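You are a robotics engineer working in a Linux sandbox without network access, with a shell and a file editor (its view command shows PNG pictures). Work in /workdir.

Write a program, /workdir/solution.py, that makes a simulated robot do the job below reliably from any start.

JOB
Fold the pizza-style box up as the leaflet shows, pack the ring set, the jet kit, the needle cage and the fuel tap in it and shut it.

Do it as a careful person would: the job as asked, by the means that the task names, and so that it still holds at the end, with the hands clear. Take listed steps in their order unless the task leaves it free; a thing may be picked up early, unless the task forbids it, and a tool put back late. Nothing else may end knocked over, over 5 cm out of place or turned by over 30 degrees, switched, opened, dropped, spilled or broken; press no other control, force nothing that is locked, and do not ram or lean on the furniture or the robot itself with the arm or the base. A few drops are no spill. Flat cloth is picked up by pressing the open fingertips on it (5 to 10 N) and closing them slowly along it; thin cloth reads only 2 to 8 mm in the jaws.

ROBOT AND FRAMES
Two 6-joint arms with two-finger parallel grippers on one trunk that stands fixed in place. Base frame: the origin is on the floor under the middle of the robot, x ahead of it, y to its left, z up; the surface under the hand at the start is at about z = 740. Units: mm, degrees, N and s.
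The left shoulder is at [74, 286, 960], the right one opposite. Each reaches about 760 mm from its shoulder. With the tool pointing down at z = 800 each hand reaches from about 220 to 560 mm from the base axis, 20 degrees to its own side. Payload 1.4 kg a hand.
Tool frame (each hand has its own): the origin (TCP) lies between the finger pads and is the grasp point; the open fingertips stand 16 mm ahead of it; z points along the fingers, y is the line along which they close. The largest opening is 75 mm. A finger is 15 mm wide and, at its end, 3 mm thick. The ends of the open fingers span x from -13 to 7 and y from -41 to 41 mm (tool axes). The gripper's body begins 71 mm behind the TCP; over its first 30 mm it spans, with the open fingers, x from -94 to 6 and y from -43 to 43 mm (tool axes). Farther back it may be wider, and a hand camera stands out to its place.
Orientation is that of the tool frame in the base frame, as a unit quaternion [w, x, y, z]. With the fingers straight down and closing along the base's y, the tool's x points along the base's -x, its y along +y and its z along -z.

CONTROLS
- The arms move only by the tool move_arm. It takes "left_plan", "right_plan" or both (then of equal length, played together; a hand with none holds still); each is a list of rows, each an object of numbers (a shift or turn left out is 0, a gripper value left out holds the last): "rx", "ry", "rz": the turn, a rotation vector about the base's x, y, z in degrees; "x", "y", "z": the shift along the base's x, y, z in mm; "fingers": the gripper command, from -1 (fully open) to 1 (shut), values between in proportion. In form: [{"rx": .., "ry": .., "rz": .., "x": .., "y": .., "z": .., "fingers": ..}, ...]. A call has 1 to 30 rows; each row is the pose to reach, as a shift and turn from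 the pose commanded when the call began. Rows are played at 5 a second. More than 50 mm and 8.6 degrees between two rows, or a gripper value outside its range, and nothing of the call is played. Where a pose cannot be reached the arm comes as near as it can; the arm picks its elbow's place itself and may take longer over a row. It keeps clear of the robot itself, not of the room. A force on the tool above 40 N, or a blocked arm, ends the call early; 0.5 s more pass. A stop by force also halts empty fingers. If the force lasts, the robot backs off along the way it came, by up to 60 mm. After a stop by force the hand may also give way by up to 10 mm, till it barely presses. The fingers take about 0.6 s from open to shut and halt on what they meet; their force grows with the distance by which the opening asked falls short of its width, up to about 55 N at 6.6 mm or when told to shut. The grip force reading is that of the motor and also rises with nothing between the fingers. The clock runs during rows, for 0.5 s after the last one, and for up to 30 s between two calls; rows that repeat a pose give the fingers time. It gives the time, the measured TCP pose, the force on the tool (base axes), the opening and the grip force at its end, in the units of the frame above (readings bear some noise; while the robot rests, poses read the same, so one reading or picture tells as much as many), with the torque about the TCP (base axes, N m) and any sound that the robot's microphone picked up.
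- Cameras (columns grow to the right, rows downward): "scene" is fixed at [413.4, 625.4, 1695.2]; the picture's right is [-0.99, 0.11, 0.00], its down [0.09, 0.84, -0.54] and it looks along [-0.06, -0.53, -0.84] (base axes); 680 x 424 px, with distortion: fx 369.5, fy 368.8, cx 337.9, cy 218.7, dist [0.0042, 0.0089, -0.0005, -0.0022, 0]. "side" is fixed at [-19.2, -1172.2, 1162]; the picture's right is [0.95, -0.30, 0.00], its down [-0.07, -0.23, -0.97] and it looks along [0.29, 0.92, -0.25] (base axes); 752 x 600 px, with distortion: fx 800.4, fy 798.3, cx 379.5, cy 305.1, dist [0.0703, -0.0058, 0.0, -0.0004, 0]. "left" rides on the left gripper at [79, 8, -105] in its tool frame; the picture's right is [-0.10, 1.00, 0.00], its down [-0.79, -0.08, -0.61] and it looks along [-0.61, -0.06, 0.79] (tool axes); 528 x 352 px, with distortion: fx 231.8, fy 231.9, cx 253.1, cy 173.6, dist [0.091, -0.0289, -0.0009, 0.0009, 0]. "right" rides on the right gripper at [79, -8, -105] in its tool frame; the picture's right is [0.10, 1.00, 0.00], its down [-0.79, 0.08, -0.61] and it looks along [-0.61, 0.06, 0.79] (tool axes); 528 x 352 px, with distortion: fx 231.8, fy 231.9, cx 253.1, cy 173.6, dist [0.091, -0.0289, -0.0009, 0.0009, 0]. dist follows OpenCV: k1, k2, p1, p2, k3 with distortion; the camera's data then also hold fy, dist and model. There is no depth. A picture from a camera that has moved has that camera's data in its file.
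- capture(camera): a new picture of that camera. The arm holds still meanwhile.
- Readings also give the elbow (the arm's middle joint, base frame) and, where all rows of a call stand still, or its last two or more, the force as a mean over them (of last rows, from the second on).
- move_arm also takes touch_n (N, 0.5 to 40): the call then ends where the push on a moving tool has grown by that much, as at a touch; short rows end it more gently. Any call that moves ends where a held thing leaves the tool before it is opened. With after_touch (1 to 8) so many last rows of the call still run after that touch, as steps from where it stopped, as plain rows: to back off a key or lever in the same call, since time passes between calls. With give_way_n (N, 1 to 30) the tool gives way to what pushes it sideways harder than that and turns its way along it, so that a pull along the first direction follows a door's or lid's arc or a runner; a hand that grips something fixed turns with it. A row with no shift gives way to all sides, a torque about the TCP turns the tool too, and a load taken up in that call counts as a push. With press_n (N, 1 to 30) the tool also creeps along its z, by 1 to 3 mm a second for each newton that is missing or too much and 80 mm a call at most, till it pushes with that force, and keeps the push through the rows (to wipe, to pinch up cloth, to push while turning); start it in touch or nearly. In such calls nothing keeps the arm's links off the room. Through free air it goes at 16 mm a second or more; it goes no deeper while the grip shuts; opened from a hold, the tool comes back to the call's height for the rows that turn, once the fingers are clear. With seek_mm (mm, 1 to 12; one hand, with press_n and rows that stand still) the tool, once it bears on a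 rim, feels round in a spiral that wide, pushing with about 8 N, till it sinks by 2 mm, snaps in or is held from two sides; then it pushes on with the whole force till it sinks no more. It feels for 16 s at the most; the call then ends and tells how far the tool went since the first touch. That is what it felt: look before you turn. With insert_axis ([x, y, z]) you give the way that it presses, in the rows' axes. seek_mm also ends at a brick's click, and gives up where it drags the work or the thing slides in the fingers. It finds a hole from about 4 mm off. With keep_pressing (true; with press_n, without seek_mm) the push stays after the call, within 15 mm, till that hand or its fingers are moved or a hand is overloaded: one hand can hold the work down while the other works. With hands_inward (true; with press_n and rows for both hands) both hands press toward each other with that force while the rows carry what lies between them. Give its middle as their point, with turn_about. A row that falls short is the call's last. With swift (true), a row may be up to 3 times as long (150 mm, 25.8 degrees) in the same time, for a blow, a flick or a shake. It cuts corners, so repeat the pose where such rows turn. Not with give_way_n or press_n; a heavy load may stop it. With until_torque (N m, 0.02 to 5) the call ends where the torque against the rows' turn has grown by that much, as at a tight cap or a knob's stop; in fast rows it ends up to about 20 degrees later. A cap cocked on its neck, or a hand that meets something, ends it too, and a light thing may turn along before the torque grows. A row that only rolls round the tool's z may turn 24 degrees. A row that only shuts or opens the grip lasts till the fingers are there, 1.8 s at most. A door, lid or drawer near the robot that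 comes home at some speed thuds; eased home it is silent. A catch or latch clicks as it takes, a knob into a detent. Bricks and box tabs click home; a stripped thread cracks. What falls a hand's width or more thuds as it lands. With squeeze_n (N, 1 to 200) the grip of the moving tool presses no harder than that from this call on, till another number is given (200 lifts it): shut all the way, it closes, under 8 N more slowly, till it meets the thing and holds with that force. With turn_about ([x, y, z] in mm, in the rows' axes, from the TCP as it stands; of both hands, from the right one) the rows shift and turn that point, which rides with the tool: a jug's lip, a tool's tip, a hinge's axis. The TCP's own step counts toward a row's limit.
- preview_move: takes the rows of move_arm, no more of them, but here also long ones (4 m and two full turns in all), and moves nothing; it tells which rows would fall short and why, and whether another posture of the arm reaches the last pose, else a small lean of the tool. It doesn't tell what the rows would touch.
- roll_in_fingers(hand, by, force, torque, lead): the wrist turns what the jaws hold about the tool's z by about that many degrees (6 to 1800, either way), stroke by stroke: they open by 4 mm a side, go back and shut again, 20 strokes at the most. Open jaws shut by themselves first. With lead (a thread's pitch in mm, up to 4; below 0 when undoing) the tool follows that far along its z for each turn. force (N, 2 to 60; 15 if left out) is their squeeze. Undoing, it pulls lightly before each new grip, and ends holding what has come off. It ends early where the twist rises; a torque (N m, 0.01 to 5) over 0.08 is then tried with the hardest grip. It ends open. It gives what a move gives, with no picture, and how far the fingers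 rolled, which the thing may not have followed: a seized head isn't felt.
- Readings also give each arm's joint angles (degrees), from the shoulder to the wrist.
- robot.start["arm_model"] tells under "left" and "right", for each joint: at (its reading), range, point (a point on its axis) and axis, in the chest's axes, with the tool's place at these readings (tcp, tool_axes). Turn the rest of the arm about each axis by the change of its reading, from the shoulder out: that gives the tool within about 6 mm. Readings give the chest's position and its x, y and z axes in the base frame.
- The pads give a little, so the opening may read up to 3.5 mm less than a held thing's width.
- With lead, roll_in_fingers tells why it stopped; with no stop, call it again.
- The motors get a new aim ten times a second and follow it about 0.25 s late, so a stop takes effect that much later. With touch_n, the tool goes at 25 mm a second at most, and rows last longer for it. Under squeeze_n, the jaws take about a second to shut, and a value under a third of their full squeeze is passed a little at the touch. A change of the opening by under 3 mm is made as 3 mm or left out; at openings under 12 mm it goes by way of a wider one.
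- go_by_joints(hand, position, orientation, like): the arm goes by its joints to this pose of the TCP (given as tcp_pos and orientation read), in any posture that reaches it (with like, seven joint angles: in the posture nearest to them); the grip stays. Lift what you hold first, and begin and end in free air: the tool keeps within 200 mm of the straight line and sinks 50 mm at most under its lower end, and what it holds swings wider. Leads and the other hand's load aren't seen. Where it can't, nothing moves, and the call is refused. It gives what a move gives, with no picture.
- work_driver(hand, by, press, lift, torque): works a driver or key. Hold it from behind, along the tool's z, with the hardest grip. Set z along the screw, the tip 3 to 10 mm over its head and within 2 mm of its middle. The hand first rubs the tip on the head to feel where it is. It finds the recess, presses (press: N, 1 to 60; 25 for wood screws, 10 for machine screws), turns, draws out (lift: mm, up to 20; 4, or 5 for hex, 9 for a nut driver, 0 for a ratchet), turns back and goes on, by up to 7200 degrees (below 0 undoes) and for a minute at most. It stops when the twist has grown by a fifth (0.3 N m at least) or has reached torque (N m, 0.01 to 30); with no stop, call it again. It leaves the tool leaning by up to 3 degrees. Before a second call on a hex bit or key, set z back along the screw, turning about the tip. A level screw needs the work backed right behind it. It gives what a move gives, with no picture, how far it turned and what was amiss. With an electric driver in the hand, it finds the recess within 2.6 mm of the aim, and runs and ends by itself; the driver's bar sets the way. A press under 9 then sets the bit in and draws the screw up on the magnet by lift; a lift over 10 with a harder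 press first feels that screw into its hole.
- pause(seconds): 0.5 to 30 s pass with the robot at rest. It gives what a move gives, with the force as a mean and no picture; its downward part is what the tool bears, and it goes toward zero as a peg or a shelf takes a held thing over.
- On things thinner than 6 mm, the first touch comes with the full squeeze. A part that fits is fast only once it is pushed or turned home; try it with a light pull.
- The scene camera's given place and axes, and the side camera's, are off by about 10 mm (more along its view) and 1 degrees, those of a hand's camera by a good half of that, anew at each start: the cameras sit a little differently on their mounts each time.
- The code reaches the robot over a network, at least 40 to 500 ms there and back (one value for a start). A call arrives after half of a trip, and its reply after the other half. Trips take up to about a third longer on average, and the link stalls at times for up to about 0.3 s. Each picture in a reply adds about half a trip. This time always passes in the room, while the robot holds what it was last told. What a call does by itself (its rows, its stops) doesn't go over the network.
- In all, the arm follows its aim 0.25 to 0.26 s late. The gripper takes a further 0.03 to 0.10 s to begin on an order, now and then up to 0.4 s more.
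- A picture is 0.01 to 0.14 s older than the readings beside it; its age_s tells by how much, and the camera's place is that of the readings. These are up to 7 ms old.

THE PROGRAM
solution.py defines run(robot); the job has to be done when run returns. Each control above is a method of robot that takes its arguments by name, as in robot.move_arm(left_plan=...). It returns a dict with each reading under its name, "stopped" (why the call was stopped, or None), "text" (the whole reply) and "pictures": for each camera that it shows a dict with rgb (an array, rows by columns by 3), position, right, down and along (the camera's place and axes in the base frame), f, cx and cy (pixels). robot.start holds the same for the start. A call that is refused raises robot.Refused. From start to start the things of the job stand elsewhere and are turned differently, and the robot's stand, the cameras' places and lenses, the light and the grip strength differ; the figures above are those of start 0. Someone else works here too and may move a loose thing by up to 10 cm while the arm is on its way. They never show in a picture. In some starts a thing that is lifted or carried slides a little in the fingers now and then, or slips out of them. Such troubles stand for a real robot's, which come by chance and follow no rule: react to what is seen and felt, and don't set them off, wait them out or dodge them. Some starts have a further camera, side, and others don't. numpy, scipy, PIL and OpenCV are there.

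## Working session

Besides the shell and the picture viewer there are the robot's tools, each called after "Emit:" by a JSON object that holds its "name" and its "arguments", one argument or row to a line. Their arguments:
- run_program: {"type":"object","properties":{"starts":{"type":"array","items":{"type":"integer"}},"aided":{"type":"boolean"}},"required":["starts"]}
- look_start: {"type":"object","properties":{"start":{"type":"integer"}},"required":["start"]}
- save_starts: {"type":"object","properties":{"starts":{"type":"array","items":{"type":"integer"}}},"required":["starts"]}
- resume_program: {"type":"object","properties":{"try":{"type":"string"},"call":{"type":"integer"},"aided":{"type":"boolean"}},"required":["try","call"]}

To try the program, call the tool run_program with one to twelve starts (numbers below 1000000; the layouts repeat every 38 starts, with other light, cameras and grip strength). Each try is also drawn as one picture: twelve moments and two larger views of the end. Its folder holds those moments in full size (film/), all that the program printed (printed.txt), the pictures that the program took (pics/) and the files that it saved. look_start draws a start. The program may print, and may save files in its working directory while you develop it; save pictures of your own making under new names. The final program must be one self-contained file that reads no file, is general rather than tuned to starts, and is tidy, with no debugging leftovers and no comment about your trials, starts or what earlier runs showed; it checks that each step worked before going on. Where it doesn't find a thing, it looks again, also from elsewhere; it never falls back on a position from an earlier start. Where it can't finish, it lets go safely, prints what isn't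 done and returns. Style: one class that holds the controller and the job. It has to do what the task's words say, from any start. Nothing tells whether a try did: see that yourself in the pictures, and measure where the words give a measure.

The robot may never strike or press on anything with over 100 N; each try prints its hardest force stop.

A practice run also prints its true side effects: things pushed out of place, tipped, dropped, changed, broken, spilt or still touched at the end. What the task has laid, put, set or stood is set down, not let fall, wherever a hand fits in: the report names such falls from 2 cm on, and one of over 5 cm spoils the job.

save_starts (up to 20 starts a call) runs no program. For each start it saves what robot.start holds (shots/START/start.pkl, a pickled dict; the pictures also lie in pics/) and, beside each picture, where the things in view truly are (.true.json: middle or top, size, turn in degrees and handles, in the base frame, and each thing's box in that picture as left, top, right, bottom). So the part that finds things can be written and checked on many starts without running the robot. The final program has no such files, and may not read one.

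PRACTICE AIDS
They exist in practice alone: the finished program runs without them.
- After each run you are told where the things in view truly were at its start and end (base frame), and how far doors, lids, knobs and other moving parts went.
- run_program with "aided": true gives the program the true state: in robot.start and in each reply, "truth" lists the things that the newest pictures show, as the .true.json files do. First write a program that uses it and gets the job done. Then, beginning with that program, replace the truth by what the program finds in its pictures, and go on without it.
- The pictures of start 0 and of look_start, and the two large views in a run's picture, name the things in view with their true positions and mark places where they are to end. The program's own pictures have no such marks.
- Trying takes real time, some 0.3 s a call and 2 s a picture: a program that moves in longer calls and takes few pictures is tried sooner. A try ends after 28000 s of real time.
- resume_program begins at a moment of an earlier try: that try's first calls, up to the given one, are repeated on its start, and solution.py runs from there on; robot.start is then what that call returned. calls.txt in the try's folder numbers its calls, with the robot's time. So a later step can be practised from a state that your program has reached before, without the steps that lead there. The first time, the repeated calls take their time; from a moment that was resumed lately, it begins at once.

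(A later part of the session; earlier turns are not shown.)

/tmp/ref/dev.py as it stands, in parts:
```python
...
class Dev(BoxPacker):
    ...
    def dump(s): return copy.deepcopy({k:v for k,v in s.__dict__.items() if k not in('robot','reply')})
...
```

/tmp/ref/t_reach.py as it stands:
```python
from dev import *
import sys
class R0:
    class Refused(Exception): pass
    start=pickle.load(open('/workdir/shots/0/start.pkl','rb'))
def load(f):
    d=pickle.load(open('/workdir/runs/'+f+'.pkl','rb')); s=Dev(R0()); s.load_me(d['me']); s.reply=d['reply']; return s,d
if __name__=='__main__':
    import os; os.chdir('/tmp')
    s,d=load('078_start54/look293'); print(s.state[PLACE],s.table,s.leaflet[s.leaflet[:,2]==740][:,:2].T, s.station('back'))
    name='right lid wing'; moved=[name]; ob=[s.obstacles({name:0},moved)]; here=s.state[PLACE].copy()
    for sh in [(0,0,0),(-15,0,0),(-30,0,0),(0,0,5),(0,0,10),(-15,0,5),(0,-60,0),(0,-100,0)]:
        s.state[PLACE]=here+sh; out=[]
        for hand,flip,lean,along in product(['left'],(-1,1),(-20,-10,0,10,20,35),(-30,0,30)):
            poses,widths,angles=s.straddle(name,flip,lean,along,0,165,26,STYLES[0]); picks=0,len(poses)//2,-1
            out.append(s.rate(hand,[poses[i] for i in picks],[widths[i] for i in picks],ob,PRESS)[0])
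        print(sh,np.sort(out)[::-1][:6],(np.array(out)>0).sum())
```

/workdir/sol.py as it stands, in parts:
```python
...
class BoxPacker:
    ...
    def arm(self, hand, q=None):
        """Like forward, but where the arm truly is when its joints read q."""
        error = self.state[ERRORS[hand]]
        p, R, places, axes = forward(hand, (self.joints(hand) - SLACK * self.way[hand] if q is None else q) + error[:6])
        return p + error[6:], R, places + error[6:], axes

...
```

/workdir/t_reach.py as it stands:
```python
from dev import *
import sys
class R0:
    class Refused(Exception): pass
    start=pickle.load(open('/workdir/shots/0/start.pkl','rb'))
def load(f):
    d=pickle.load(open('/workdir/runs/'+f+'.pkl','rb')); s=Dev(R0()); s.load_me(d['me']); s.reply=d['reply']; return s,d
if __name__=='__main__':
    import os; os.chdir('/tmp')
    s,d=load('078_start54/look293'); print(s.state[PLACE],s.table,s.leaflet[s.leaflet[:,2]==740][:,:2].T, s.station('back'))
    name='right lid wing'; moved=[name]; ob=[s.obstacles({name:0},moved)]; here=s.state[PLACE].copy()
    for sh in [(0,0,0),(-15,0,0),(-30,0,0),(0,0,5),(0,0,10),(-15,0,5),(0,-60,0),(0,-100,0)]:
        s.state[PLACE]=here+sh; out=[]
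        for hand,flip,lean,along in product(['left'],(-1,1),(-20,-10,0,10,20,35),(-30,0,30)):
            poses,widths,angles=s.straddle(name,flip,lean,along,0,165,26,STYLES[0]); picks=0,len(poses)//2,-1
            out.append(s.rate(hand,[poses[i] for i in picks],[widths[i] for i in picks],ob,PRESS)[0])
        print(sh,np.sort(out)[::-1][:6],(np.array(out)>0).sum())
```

View /workdir/v/m.png

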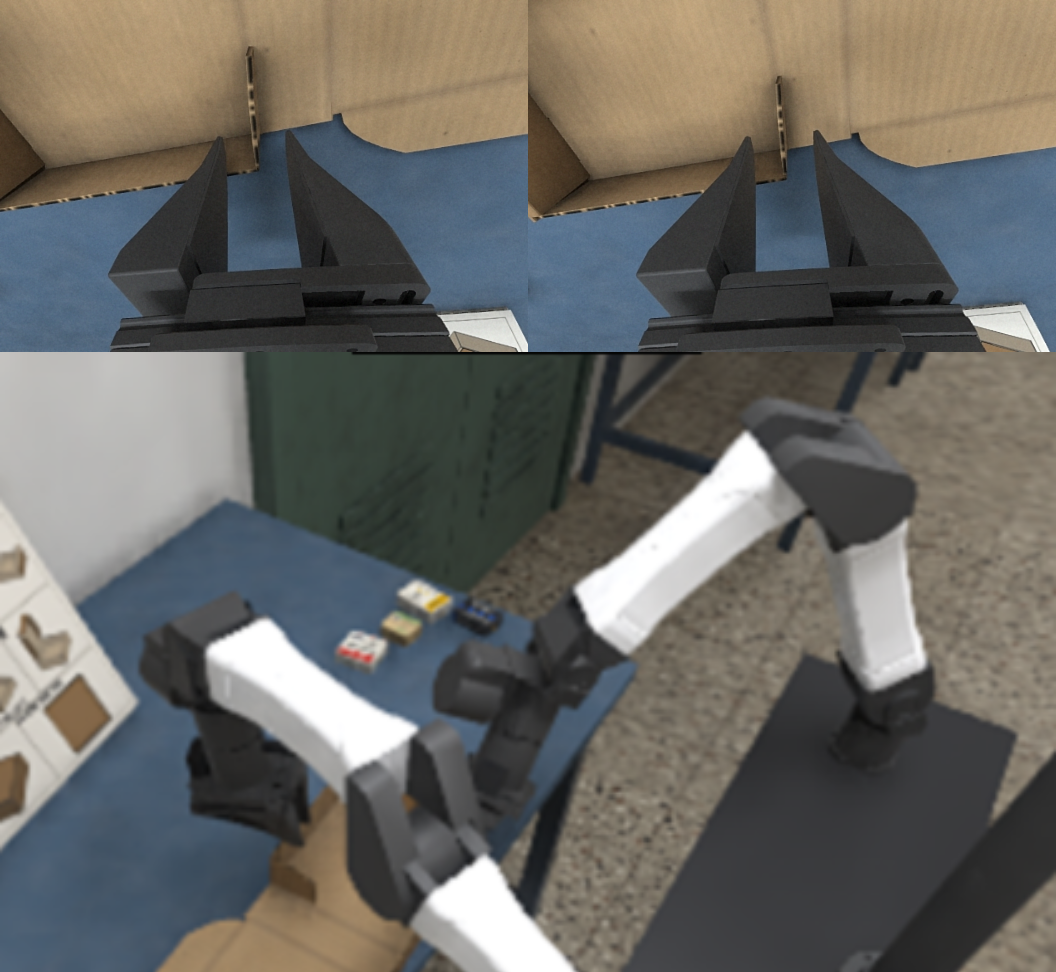

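```bash
cd /workdir; python3 - <<'E'
from t_reach import *
import os; os.chdir('/tmp')
for n in (287,295,303,311,319):
    s,d=load(f'085_start205/look{n}')
    p,R,J,A=s.arm('left'); pr,Rr,Jr,Ar=s.arm('right')
    cam=p+R@(79,8,-105); print(n,'Lcam',cam,'Ltcp',p,'Lelbow',J[2],'Lwrist',J[3],'| Rtcp',pr,'Rknuckle',Jr[4],'across',Ar[4].round(2),'Rcam',pr+Rr@(79,-8,-105),'Lcam in R tool',(cam-pr)@Rr, 'Rcam in L tool',(pr+Rr@(79,-8,-105)-p)@R, d['reply']['left_force'],d['reply']['left_torque'],d['reply']['right_force'])
E
```

```text
287 Lcam [497.7 246.5 938.2] Ltcp [492.7 191.8 818.6] Lelbow [ 279.4  205.9 1109.9] Lwrist [ 503.4  109.6 1044.9] | Rtcp [337.   -1.9 796.6] Rknuckle [337.2 -46.6 963.1] across [-0.7 -0.6 -0.3] Rcam [ 350.2 -122.2  848.2] Lcam in R tool [-278.  -174.    -0.9] Rcam in L tool [-292.4 -158.9  -95.5] [-8.1, 3.8, 1.1] [-0.07, 0.01, 0.03] [-2.7, -0.7, 9.6]
295 Lcam [431.9 168.9 921.7] Ltcp [505.9 153.4 814. ] Lelbow [ 317.1  226.1 1055.4] Lwrist [ 559.5  156.4 1052.1] | Rtcp [341.8  -0.6 796.2] Rknuckle [339.2 -46.5 962.4] across [-0.7 -0.6 -0.4] Rcam [ 355.6 -121.1  847.3] Lcam in R tool [-202.8 -104.6  -23.1] Rcam in L tool [ 137.9 -282.3  -17.2] [-18.4, 6.5, -2.5] [-0.42, -1.12, 0.07] [-0.4, -0.5, 8.5]
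303 Lcam [416.  163.3 929.2] Ltcp [479.6 150.9 814.6] Lelbow [ 314.3  222.4 1059.4] Lwrist [ 555.3  148.7 1046.7] | Rtcp [345.7  -4.3 796. ] Rknuckle [340.4 -48.6 962.6] across [-0.7 -0.6 -0.4] Rcam [ 357.8 -124.5  848.5] Lcam in R tool [-206.2  -85.3  -31.4] Rcam in L tool [ 114.8 -280.2  -13.4] [-12.5, 4.7, -2.4] [-0.3, -0.79, 0.07] [0.1, -1.9, 8.3]
311 Lcam [400.5 170.  942.9] Ltcp [459.5 158.2 825.8] Lelbow [ 304.2  225.1 1082.3] Lwrist [ 543.9  151.5 1054.8] | Rtcp [345.4  -5.1 795.7] Rknuckle [339.7 -47.7 962.7] across [-0.7 -0.6 -0.4] Rcam [ 357.8 -124.7  849.4] Lcam in R tool [-219.9  -72.5  -42.3] Rcam in L tool [  88.9 -288.    -6.6] [11.3, -2.7, -0.3] [-0.05, 0.04, 0.03] [-0.1, -1.6, 10.1]
319 Lcam [422.  160.1 922.9] Ltcp [488.7 149.6 809.9] Lelbow [ 316.9  224.5 1054.6] Lwrist [ 558.7  153.3 1043.6] | Rtcp [347.4  -3.1 795.6] Rknuckle [339.8 -46.2 962.4] across [-0.7 -0.6 -0.4] Rcam [ 359.4 -122.8  849.1] Lcam in R tool [-197.8  -91.8  -29.1] Rcam in L tool [ 135.6 -271.7  -15.7] [-15.1, 5.6, -4.0] [-0.39, -1.01, 0.06] [1.2, 1.4, 8.1]
```

```bash
cd /workdir; python3 - <<'E'
from t_reach import *
import glob
rows=[]
for f in sorted(glob.glob('runs/07[789]_*/look*.pkl')+glob.glob('runs/08[45]_*/look*.pkl')):
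    d=pickle.load(open(f,'rb')); h=d['name']; q=np.delete(d['reply'][h+'_joint angles'],2); a=d['me']['aim'][h]
    rows.append((f[5:],h,a,q,d['tag']))
pickle.dump(rows,open('/tmp/q.pkl','wb'))
A=np.array([r[2] for r in rows]); Q=np.array([r[3] for r in rows]); print(len(rows))
for lo in range(60,88,4):
    k=(A[:,3]>=lo)&(A[:,3]<lo+4); print(lo,k.sum(),np.percentile((Q-A)[k,3],(0,5,50,95,100)) if k.any() else '')
for r in rows:
    if abs(r[3]-r[2]).max()>4: print(r[0][:-4],r[1][0],r[2].round(),(r[3]-r[2]).round())
print('high q4:',[(r[0][:12],r[1][0],int(r[2][2]),int(r[2][3]),int(r[2][5]),round(r[3][3]-r[2][3],1)) for r in rows if r[2][3]>76 and abs(r[2][5])<40][:30])
E
```

```text
5424
60 285 [-3.  -1.7 -0.2  0.8  1.9]
64 220 [-3.1 -1.2 -0.2  1.   2.2]
68 114 [-1.4 -1.   0.1  1.   1.8]
72 158 [-1.3 -1.1 -0.3  1.   2.6]
76 112 [-4.5 -0.7  0.2  1.   2.6]
80 296 [-10.7  -0.6   0.3   1.1   2.4]
84 16 [-1.2 -1.   0.4  1.1  1.3]
079_start74/look043 r [ 26.  59.  51.  55. 103.  47.] [ 0. -1.  5. -2. -0.  0.]
085_start201/look106 r [ 24.  44.  79.  53.  89. -77.] [ 1. -2.  4. -3.  0. -0.]
085_start205/look295 l [17. 69. 33. 83. 87. 11.] [ -0.  -1.   2. -11.   0.  -0.]
085_start205/look303 l [18. 66. 39. 79. 88. 12.] [ 0.  1. -1. -4.  0. -0.]
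085_start205/look309 l [17. 64. 38. 80. 84. 30.] [-0. -1.  1. -5. -0. -1.]
085_start205/look317 l [16. 64. 39. 81. 83. 33.] [-0. -1.  1. -6. -1. -0.]
085_start205/look319 l [17. 67. 34. 81. 88. 14.] [ 0. -0.  2. -8.  0. -0.]
085_start205/look325 l [16. 63. 39. 81. 82. 36.] [-0. -0.  0. -6. -0. -1.]
high q4: [('077_start106', 'l', 104, 80, 21, np.float64(-0.3)), ('077_start106', 'r', 106, 80, 9, np.float64(0.3)), ('077_start106', 'l', 62, 80, -1, np.float64(-0.0)), ('077_start106', 'l', 56, 77, 19, np.float64(0.6)), ('077_start41/', 'l', 104, 80, 21, np.float64(0.2)), ('077_start41/', 'r', 106, 80, 9, np.float64(1.0)), ('077_start41/', 'l', 62, 80, -1, np.float64(0.2)), ('077_start41/', 'l', 53, 81, 17, np.float64(0.4)), ('077_start43/', 'l', 104, 80, 21, np.float64(-0.0)), ('077_start43/', 'r', 106, 80, 9, np.float64(0.5)), ('077_start43/', 'l', 62, 80, -1, np.float64(0.2)), ('077_start43/', 'l', 58, 78, 18, np.float64(0.2)), ('077_start44/', 'l', 104, 80, 21, np.float64(0.2)), ('077_start44/', 'r', 106, 80, 9, np.float64(0.4)), ('077_start44/', 'l', 62, 80, -1, np.float64(0.5)), ('077_start44/', 'l', 58, 80, 19, np.float64(-0.5)), ('077_start44/', 'l', 60, 77, 8, np.float64(-0.2)), ('077_start44/', 'l', 59, 79, 22, np.float64(-0.5)), ('077_start47/', 'l', 104, 80, 21, np.float64(0.1)), ('077_start47/', 'r', 106, 80, 9, np.float64(0.6)), ('077_start47/', 'l', 62, 80, -1, np.float64(1.8)), ('077_start47/', 'l', 62, 80, 15, np.float64(-0.3)), ('077_start47/', 'l', 64, 77, 3, np.float64(-0.7)), ('077_start47/', 'l', 63, 78, 18, np.float64(-0.1)), ('077_start51/', 'l', 104, 80, 21, np.float64(-0.2)), ('077_start51/', 'r', 106, 80, 9, np.float64(-0.1)), ('077_start51/', 'l', 62, 80, -1, np.float64(-0.3)), ('077_start51/', 'l', 104, 80, 21, np.float64(0.5)), ('077_start51/', 'r',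 106, 80, 9, np.float64(0.8)), ('077_start51/', 'l', 60, 77, 15, np.float64(0.6))]
```

```bash
cd /workdir; ls; wc -l src/*; cat build.sh; cat mkbatch.sh
```

```text
__pycache__
build.sh
core.py
dev.py
e1.py
ed.py
geo0.py
lg.sh
lib.py
log.txt
mkbatch.sh
mont.py
ov.sh
pics
raw.txt
rect0.py
rect1.py
ref_sol.py
runs
shots
show.sh
sim.py
sol.py
solution.py
src
src_old1
src_old2
start0
t_body.py
t_body2.py
t_body3.py
t_cal.py
t_d5.py
t_ear.py
t_edge.py
t_edge2.py
t_edge3.py
t_edge4.py
t_edge5.py
t_ekf.py
t_env.py
t_far.py
t_fing.py
t_fing2.py
t_fit.py
t_give.py
t_heel.py
t_id.py
t_id2.py
t_id3.py
t_id4.py
t_id5.py
t_it.py
t_lost.py
t_map.py
t_map2.py
t_p2.py
t_p3.py
t_part.py
t_part2.py
t_part3.py
t_pick.py
t_pick2.py
t_pose.py
t_prev.py
t_prev2.py
t_raw.py
t_reach.py
t_regain.py
t_slot.py
t_srv.py
t_str.py
t_tab.py
t_worst.py
v
vis.py
wrap.py
x.py
   235 src/a_model.py
   225 src/b_vision.py
   305 src/c_control.py
   311 src/d_look.py
   357 src/e_fold.py
    32 src/f_consts.py
   146 src/g_front.py
   123 src/h_lid.py
   223 src/i_parts.py
    85 src/j_job.py
   166 src/old_e_fold.txt
    34 src/old_iron.txt
  2242 total
#!/bin/bash
cd /workdir/src; cat a_model.py f_consts.py b_vision.py c_control.py d_look.py e_fold.py g_*.py h_*.py i_*.py j_*.py > ../raw.txt
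python3 ../wrap.py < ../raw.txt > ../sol.py
#!/bin/bash
# one-file practice version: the program plus the logging wrapper
cd /workdir; ./build.sh
( sed '/^def run(robot):/,$d' sol.py; sed -e '/^from sol import/d' -e 's/^import sol,/import /' dev.py; echo 'def run(robot): Dev(robot).job()' ) > solution.py
python3 -c "import solution"
```

```bash
cd /workdir; cat src/e_fold.py
```

```text
    # ------------------------------------------------------------ folding

    def choose(self, options, what):
        """The best of (score, option) pairs."""
        if not options:
            raise RuntimeError(what)
        return max(options, key=lambda pair: pair[0])[1]

    def within_reach(self, ways, what):
        """The best of the (score, way) pairs that ways lists; with none, the box is first slid to where it has many."""
        options = ways()
        if not options and self.stage:
            self.let_go()
            here, places = self.state[PLACE], []
            for shift in product((-1, 0, 1), repeat=3):
                self.state[PLACE] = place = here + vec(24, 35, 9) * shift
                count = len(ways())
                if count:
                    places.append((4 * np.log(count) + self.standing(place) - np.abs(shift).sum(), place))
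            self.state[PLACE] = here
            self.stations[self.stage] = self.choose(places, what)
            self.slide(self.stage, 0.8)
            options = ways()
        return self.choose(options, what)

    def leanings(self, hand, p, leans=(0, 15, 30), rolls=range(-105, 106, 30), swings=(0,)):
        """Tool axes for a hand at p: leaning out along the arm, swung across it and rolled, each with a small cost."""
        origin, axes = self.box()
        arm = origin + axes @ p - vec(60, 300 * SIDE[hand], 0)
        for lean, swing, roll in product(leans, swings, rolls):
            yield (axes.T @ rz(atan(arm[1], arm[0])) @ ry(-lean) @ rx(swing) @ rz(roll) @ DOWN,
                   (abs(lean) + abs(swing)) / 30 + abs(roll) / 100)

    def holds(self, hand, obstacles, walls):
        """The ways in which a hand can hold the box still, by one of these walls or else by pressing on it.

        Each is a score, the balls where the hand is and where it is sent, and what to do."""
        found = []

        def add(score, q, load, action):
            if score > 0:
                both = zip(balls(hand, q), balls(hand, q + self.give(hand, q, load)))
                found.append((score, *map(np.concatenate, both), action))

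        for wall in walls:
            near = [self.obstacles({}, [n for n in NAMES if wall in lineage(n) or n in FRONT])]
            for grip in product((-1, 1), (-30, -15, 0, 15, 30), (-55, -25, 0, 25, 55)):
                pose = self.edge_grip(wall, *grip, 92, 6 * (not self.locked))
                score, path = self.rate(hand, [pose], 30, near + obstacles, 8)
                add(score / 2 - abs(grip[1]) / 15, path[0], vec(0, 0, -8, 0, 0, 0), partial(self.hold_wall, hand, wall, grip))
        for spot in () if walls else product((-45, 0, 45), (-55, -20, 20, 55, 115, 170), [CARD]):
            for R, cost in self.leanings(hand, spot, swings=(-15, 0, 15)):
                tip = fingertip(R, -UP)
                score, path = self.rate(hand, [(spot - R @ tip, R)], 0, obstacles, HOLD)
                add(score / 2 - cost - abs(spot[1]) / 40, path[0], np.r_[-UP * HOLD, tip], partial(self.hold_down, hand, vec(*spot), R))
        if self.holder == hand and bool(walls) == (self.width(hand) > 1.2):
            if walls or self.rate(hand, [self.pose(hand, self.aim[hand])], 0, obstacles)[0] > 2:
                add(7 - abs(self.pose(hand)[0][1]) / 40 * (not walls), self.aim[hand], self.load[hand], lambda: True)
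        return found

    def teams(self, hand, strokes, obstacles, walls=()):
        """Pairs each of a hand's strokes (score, joint path, plan) with the other hand's best hold on the box."""
        holds, pairs = self.holds(OTHER[hand], obstacles, walls), []
        for score, path, plan in strokes if holds else ():
            scores, centres, radii = (np.array(part) for part in list(zip(*holds))[:3])
            own, size = (np.concatenate(part) for part in zip(*(balls(hand, q) for q in path)))
            gap = (cdist(centres.reshape(-1, 3), own) - size - radii.reshape(-1, 1)).reshape(len(holds), -1).min(1)
            total = score + scores + np.minimum(gap, 45) / 3 - 100 * (gap < 25)
            if total.max() > -50:
                pairs.append((total.max(), (holds[total.argmax()][3], plan)))
        return pairs

    def hold_down(self, hand, spot, R):
        """Presses the card on the table with shut fingers."""
        self.let_go()
        tip = fingertip(R, -UP)
        self.travel(hand, self.nearest(hand, spot - R @ tip + UP * 16, R), 0, rest=0)
        poses, loads = self.landing((spot - R @ tip, R), tip, HOLD, 16)
        self.follow(hand, poses, load=loads, rest=0)
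        self.holder = hand
        return True

    def hold_wall(self, hand, name, grip):
        """Grips a wall, stands it upright and presses it on the table."""
        self.let_go()
        held = self.take_wall(hand, name, grip)
        self.holder = hand
        if not held:
            self.let_go()
            return False
        pose = self.pose(hand) if self.locked else self.edge_grip(name, *grip, 93, 8)
        self.follow(hand, [pose] * 3, load=[vec(0, 0, -f, 0, 0, 10) for f in (0, 4, 8)])
        if not self.locked:
            self.expect(name, 90, 2)
            self.expect("left front ear", 88, 6)
        self.doubt(PLACE, (3, 3, 1))
        return True

    def landing(self, pose, at, force, height):
        """Poses and loads that set the tool down gently from a height and then press with a force."""
        heights, forces = np.arange(height - 6, 0, -5), [*np.arange(0, min(force, 4), 1.3), *np.arange(4, force, 4), force]
        return ([(pose[0] + UP * z, pose[1]) for z in heights] + [pose] * len(forces),
                [np.r_[-UP * f, at] for f in [0] * len(heights) + forces])

    def let_go(self):
        """Lifts the hand that holds the box still."""
        if self.holder:
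            hand, self.holder = self.holder, None
            p, R = self.pose(hand, self.aim[hand])
            if 1.2 < self.width(hand) < 20:
                self.follow(hand, [(p, R)], load=np.zeros(6), rest=0)
                self.grip(hand, 32)
                if not self.locked:
                    self.expect("left side", 78, 5)
            self.follow(hand, [(p + UP * z, R) for z in (0, 25, 40)], load=np.zeros(6), rest=0)

    def edge_grip(self, name, flip, lean, along, a, tilt, depth=12, angles={}):
        """The pose that holds a wall, standing at an angle, by its faces, with the tool tilted over its crease."""
        middle, axis, out, up = crease(name, angles)
        pointing = out * sin(tilt) - up * cos(tilt)
        closing = flip * np.cross(axis, pointing)
        R = np.c_[np.cross(closing, pointing), closing, pointing] @ ry(lean)
        tip = fingertip(R, pointing) * (1, 0, 1)
        reach = STRADDLE.get(name, (0, 49))[1] - depth
        return middle + axis * along + (out * cos(a) + up * sin(a)) * reach - R @ tip, R

    def ear_grip(self, name, flip, wall, a, lean=0):
        """The pose that holds an ear by its faces, for this angle of its wall and of the ear."""
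        middle, axis, out, up = crease(name, {PANELS[name][0]: wall})
        closing = flip * unit((up * cos(a) - out * sin(a)) * (1, 1, 0))
        return (middle + (out * cos(a) + up * sin(a)) * 38 + axis * np.sign(axis[2]) * 24,
                np.c_[np.cross(UP, closing), closing, -UP] @ ry(lean))

    def ear_ways(self, hand, name, ends):
        """The ways to turn an ear to one of these angles while the other hand holds the box."""
        wall, strokes = PANELS[name][0], []
        slope, start = self.angles()[wall], self.angles()[name]
        for end in ends:
            picks = np.linspace(start, min(end, 168), 7)
            obstacles = [self.obstacles({name: a, wall: 88}, [name, wall]) for a in picks]
            for flip, lean in product((-1, 1), (-24, -12, 0, 12, 24)):
                poses = [self.ear_grip(name, flip, slope if a == start else 87, a, lean) for a in picks]
                score, path = self.rate(hand, poses, 3, obstacles)
                if score > 0 and abs(np.diff(path, axis=0)).max() < 60:
                    cost = min(abs(path[0] - self.aim[hand]).max(), 60) / 20 + abs(lean) / 6 + (ends[0] - end) / 6
                    strokes.append((score - cost, path, (flip, lean, end, path)))
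        return self.teams(hand, strokes, obstacles[-1:], SIDES * self.locked)

    def turn_ear(self, name, low, high, goes=5):
        """Grips an ear and turns it in well past its place, till it stays between two angles."""
        hand, wall, full = "right" if "front" in name else "left", PANELS[name][0], np.interp(low, (70, 86), (141, 176))
        for go in range(goes + 1):
            slope, start = self.angles()[wall], self.angles()[name]
            if low <= start <= high:
                return
            if go == goes:
                raise RuntimeError(f"turn in the {name}")
            full += 6 * (low - 15 < start < low)
            ends = (full, 130) if start < 55 else (full,) if start < low else (low - 22,)
            ways = partial(self.ear_ways, hand, name, ends)
            hold, (flip, lean, end, path) = self.within_reach(ways, f"reach the {name}")
            if not hold():
                continue
            p, R = self.ear_grip(name, flip, slope, start, lean)
            if not self.approach(hand, p + UP * 34, R, 34, path):
                continue
            slope, start = self.angles()[wall], self.angles()[name]
            p, R = self.ear_grip(name, flip, slope, start, lean)
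            self.follow(hand, [(p + UP * z, R) for z in (26, 16, 7, 0)], free=True)
            self.grip(hand, 0, 30)
            angles = [*np.linspace(start, end, 2 + int(abs(end - start) / 8))[1:], end]
            self.follow(hand, [self.ear_grip(name, flip, 88, a, lean) for a in angles])
            rest = 0.55 * end if end > start else low + 6
            self.follow(hand, [self.ear_grip(name, flip, 89, a, lean) for a in np.linspace(end, rest, 2 + int(abs(end - rest) / 8))[1:]])
            p, R = self.pose(hand)
            self.follow(hand, [(p + UP * z, R) for z in (0, 0, 0, 15, 35, 55)], [0, 26], np.zeros(6), free=True, squeeze_n=200)
            self.doubt(PLACE, (3, 3, 1))
            self.expect(name, min(rest - 4, 88), 8)
            if not self.locked:
                self.expect(wall, slope, 5)
            self.look(hand, [{name: a} for a in range(0, 110, 13)])

    def take_wall(self, hand, name, grip, tilt=0):
        """Comes down over a raised wall's edge and grips it."""
        def pose():
            a = self.angles()[name]
            return self.edge_grip(name, *grip, a + tilt / 3, np.clip(a - 90, -10, 0) + tilt)

        if not self.approach(hand, pose()[0] + UP * 35, pose()[1], 34):
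            return False
        p, R = pose()
        self.follow(hand, [(p - R[:, 2] * z, R) for z in (26, 16, 7, 0)], free=True)
        return self.grip(hand, 0, 30) > 1.2

    def slide(self, station, slack=1, goes=5):
        """Slides and turns the box to a station by one of its raised sides."""
        self.stage, goal = station, self.station(station)

        def carried(pose, share):
            miss = (goal - self.state[PLACE]) * share
            return rz(miss[2]) @ pose[0] + self.box()[1].T @ vec(*miss[:2], 0), rz(miss[2]) @ pose[1]

        for _ in range(goes):
            if np.linalg.norm((goal - self.state[PLACE]) / (12, 18, 5)) < slack:
                return
            options = []
            for name in (n for n in SIDES if self.angles()[n] > 55):
                a = self.angles()[name]
                obstacles = [self.obstacles({}, [n for n in NAMES if name in lineage(n)]), self.obstacles(dict.fromkeys(CREASES, 0))]
                for hand, tilt, *grip in product(HANDS, (0, 22), (-1, 1), (-30, -15, 0, 15, 30), (-50, -25, 0, 25, 50)):
                    pose = self.edge_grip(name, *grip, a + tilt / 3, np.clip(a - 90, -10, 0) + tilt)
                    for share in (1, 0.6, 0.3):
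                        score, path = self.rate(hand, [pose, carried(pose, share)], 30, obstacles)
                        if score > 2 and abs(path[1] - path[0]).max() < 120:
                            detour = abs(path[0] - self.aim[hand]).max()
                            cost = abs(grip[1]) / 8 + abs(grip[2] - 25) / 30 + detour / 30 + tilt
                            options.append((score + 30 * share - cost, (hand, name, grip, tilt, share, path)))
                        if score > 2 or len(path) < 2:
                            break
            hand, name, grip, tilt, share, path = self.choose(options, "move the box")
            self.let_go()
            self.make_room(hand, path)
            if self.take_wall(hand, name, grip, tilt):
                p, R = self.pose(hand)
                end = carried((p + UP * 3, R), share)
                across = self.line((p + UP * 3, R), end, 20)
                self.follow(hand, [(p + UP * 3, R), *across, (end[0] - UP * 3, end[1])], free=True)
                (p1, R1), axes = self.pose(hand), self.box()[1]
                swing = turn_of(R1 @ R.T)[2]
                self.state[PLACE] += (*(axes @ (p1 - rz(swing) @ p))[:2], swing)
            p, R = self.pose(hand)
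            self.grip(hand, 30)
            self.follow(hand, [(p + UP * z, R) for z in (15, 35, 55)], free=True)
            self.doubt(PLACE, (6, 6, 3))
            self.doubt(ANGLE[name], 0 if self.locked else 4)
            self.look(hand)
        raise RuntimeError("move the box to where it can be folded")

    def straddle(self, name, flip, lean, along, start, end, tilt, style):
        """The poses, openings and angles by which one finger folds a panel while the other stands inside its crease."""
        middle, axis, out, up = crease(name, self.angles())
        strip, length, _ = STRADDLE[name]

        def edge(a, reach=length):
            b = 0.2 * a
            return vec(strip * cos(b) + reach * cos(a) + 1.5 * sin(a), strip * sin(b) + reach * sin(a) - 1.5 * cos(a) - 1.5)

        inner, first = (style[0], style[1]) if edge(start)[1] < 8 else (52, 0)
        inner = min(inner, OPEN - 5.5 - edge(start)[0])
        steps, inner = [(first, min(OPEN, inner + edge(start)[0] + (5.5 if first else OPEN)), inner, start)], inner - 3
        overlap, reach = min(22, (edge(start) + (inner, 0)) @ (-sin(first), cos(first))), None
        for a in np.linspace(start, end, 2 + int((end - start) / (6 if first else 8))):
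            at = edge(a, reach or length) + (inner, 0)
            phi = atan(at[1], at[0])
            if a > tilt + 92 and start < 50:
                break
            if reach is None:
                grazing = phi - np.degrees(np.arcsin(min(1, overlap / np.linalg.norm(at))))
                phi = min(grazing, first + a - start) if a < 90 else tilt
                if phi > tilt + 2 and start < 32:
                    break
                phi = min(phi, tilt, first + a - start)
                if a > phi + 90:
                    reach = length - at @ (-sin(phi), cos(phi)) / sin(a - phi)
                    at = edge(a, reach) + (inner, 0)
            steps.append((phi, at @ (cos(phi), sin(phi)), inner, a))
        poses = []
        for phi, width, inner, _ in steps:
            closing, pointing = -flip * (out * cos(phi) + up * sin(phi)), out * sin(phi) - up * cos(phi)
            R = np.c_[np.cross(closing, pointing), closing, pointing] @ ry(lean)
            tip = fingertip(R, -up, width, flip) * (1, 0, 1) + (0, flip * width / 2, 0)
            poses.append((middle + axis * along - out * inner + up * (CARD / 2 + 3 * max(0, sin(phi))) - R @ tip, R))
        return poses, [step[1] for step in steps], [step[-1] for step in steps]

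    def straddle_ways(self, name, shares, start, end, style):
        """The ways to fold a panel from one angle to another; shares tells how the angle is split among creases."""
        options, obstacles, moved = [], {}, [n for n in NAMES if name in lineage(n)]
        for hand, flip, lean, along in product(HANDS, (-1, 1), (-20, -10, 0, 10, 20, 35), STRADDLE[name][2]):
            for tilt in (40, 33, 26):
                poses, widths, angles = self.straddle(name, flip, lean, along, start, end, tilt, style)
                poses, widths, angles = ([row[0], row[len(row) // 2], row[-1]] for row in (poses, widths, angles))
                for a in (a for a in angles if a not in obstacles):
                    obstacles[a] = self.obstacles({n: a * share for n, share in shares.items()}, moved)
                score, path = self.rate(hand, poses, widths, [obstacles[a] for a in angles], PRESS)
                if score > 0:
                    cost = abs(lean) / 6 + abs(along) / 100 + min(abs(path[0] - self.aim[hand]).max(), 40) / 10
                    options.append((min(score, 8) + tilt / 3 - cost, (hand, flip, lean, along, tilt)))
                    break
        return options

    def fold_flat(self, name, goal, station, goes=12):
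        """Folds a panel that hangs on a flat one, in as many goes as it takes till it stays at the goal angle."""
        shares = {name: 0.2, "inner wall": 0.8} if name == "wall top" else {name: 1}
        end = (goal + 9 * len(shares)) / 0.6
        for go in range(goes + 1):
            start, style = sum(self.angles()[n] for n in shares), STYLES[go % len(STYLES)]
            if start > goal - 4:
                return
            if go == goes:
                raise RuntimeError(f"fold the {name}")
            has_handle = max(self.angles()[side] for side in SIDES) > 55
            if has_handle and (start < 55 or name not in SIDES or self.state[0] < 345):
                self.slide(station, 2.5)
            ways = partial(self.straddle_ways, name, shares, start, end, style)
            hand, flip, lean, along, tilt = self.within_reach(ways, f"reach the {name}")
            self.let_go()
            poses, widths, _ = self.straddle(name, flip, lean, along, start, end, tilt, style)
            p, R = poses[0]
            here, axes = self.pose(hand)
            if np.linalg.norm(here - p - UP * 20) > 55 or start < 12 or np.linalg.norm(turn_of(axes @ R.T)) > 8:
                later = [self.solve(hand, *poses[-1])[0]]
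                if not self.approach(hand, p + UP * (16 + 40 * sin(start)), R, widths[0], later):
                    continue
            start = sum(self.angles()[n] for n in shares)
            poses, widths, angles = self.straddle(name, flip, lean, along, start, end, tilt, style)
            tip, flat = fingertip(R, -UP) * (1, 0, 1), start < 12
            bearing = tip + (0, flip * (widths[0] / 7 if flat else 30), 0)
            down, loads = self.lead_in(hand, *self.landing(poses[0], bearing, 16, 16))
            press = [np.r_[-UP * PRESS, tip + (0, flip * w / 2, 0)] for w in widths[1:]]
            if start < 50:
                inward = np.r_[-crease(name, {})[2] * style[2] * flat, 0, 0, 0]
                self.follow(hand, down + [poses[1]] * 2, [widths[0]] * len(down) + [widths[1] - 2], loads + [loads[-1] + inward], rest=0)
                first = [np.r_[-UP * PRESS, tip + (0, flip * widths[1] * y, 0)] + inward for y in (style[3] if flat else (0.45, 0.45))]
                self.follow(hand, [poses[1]] * len(first) + poses[2:], 0, first + [load + inward for load in press[1:]], rest=0, squeeze_n=16)
            else:
                widths = [OPEN] * len(down) + [w - 2 for w in widths[1:2] * 2 + widths[1:]]
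                self.follow(hand, down + poses[1:2] + poses[1:], widths, loads + press[:1] + press, rest=2)
            rest = max(start, 0.6 * angles[-1] - 9 * len(shares))
            p, R = self.straddle(name, flip, lean, along, rest, max(end, rest + 10), tilt, style)[0][0]
            self.ease_off(hand, flip, tip, (p + UP * (16 + 40 * sin(rest)), R))
            self.doubt(PLACE, (5, 5, 1.5))
            for n, share in shares.items():
                self.expect(n, rest * share, 4 + 8 * share)
            self.gauge(hand, shares)

    def ease_off(self, hand, flip, tip, goal):
        """Lets a folded panel spring back while one finger still holds the card down, and then lifts the hand."""
        for _ in range(4):
            (p, R), width = self.pose(hand), self.width(hand)
            opening = np.linspace(width, OPEN, 2 + int(max(0, OPEN - width) / 11))
            back = [(p + R @ (0, flip * (width - w) / 2, 0), R) for w in (*opening, OPEN)]
            press = [np.r_[-UP * 8, tip + (0, flip * w / 2, 0)] for w in (*opening, OPEN)]
            lifted = back[-1][0] + UP * 20, back[-1][1]
            poses, widths = back + [lifted] + self.line(lifted, goal, 40), [width + 1, width + 4, *opening[1:] + 3]
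            if self.follow(hand, poses, widths, press + [np.zeros(6)], free=True, squeeze_n=200):
                return
        raise RuntimeError("take the hand off the box")

    def lead_in(self, hand, poses, loads):
        """Puts the way from where the hand is before these poses and loads."""
        here, (p, R) = self.pose(hand, self.aim[hand]), poses[0]
        if here[0][2] - p[2] < 12:
            return poses, loads
        lead = [(vec(*p[:2], here[0][2] - 5), R)]
        lead += self.line(lead[0], (p + UP * 6, R), 16)
        return lead + poses, [np.zeros(6)] * len(lead) + loads
```

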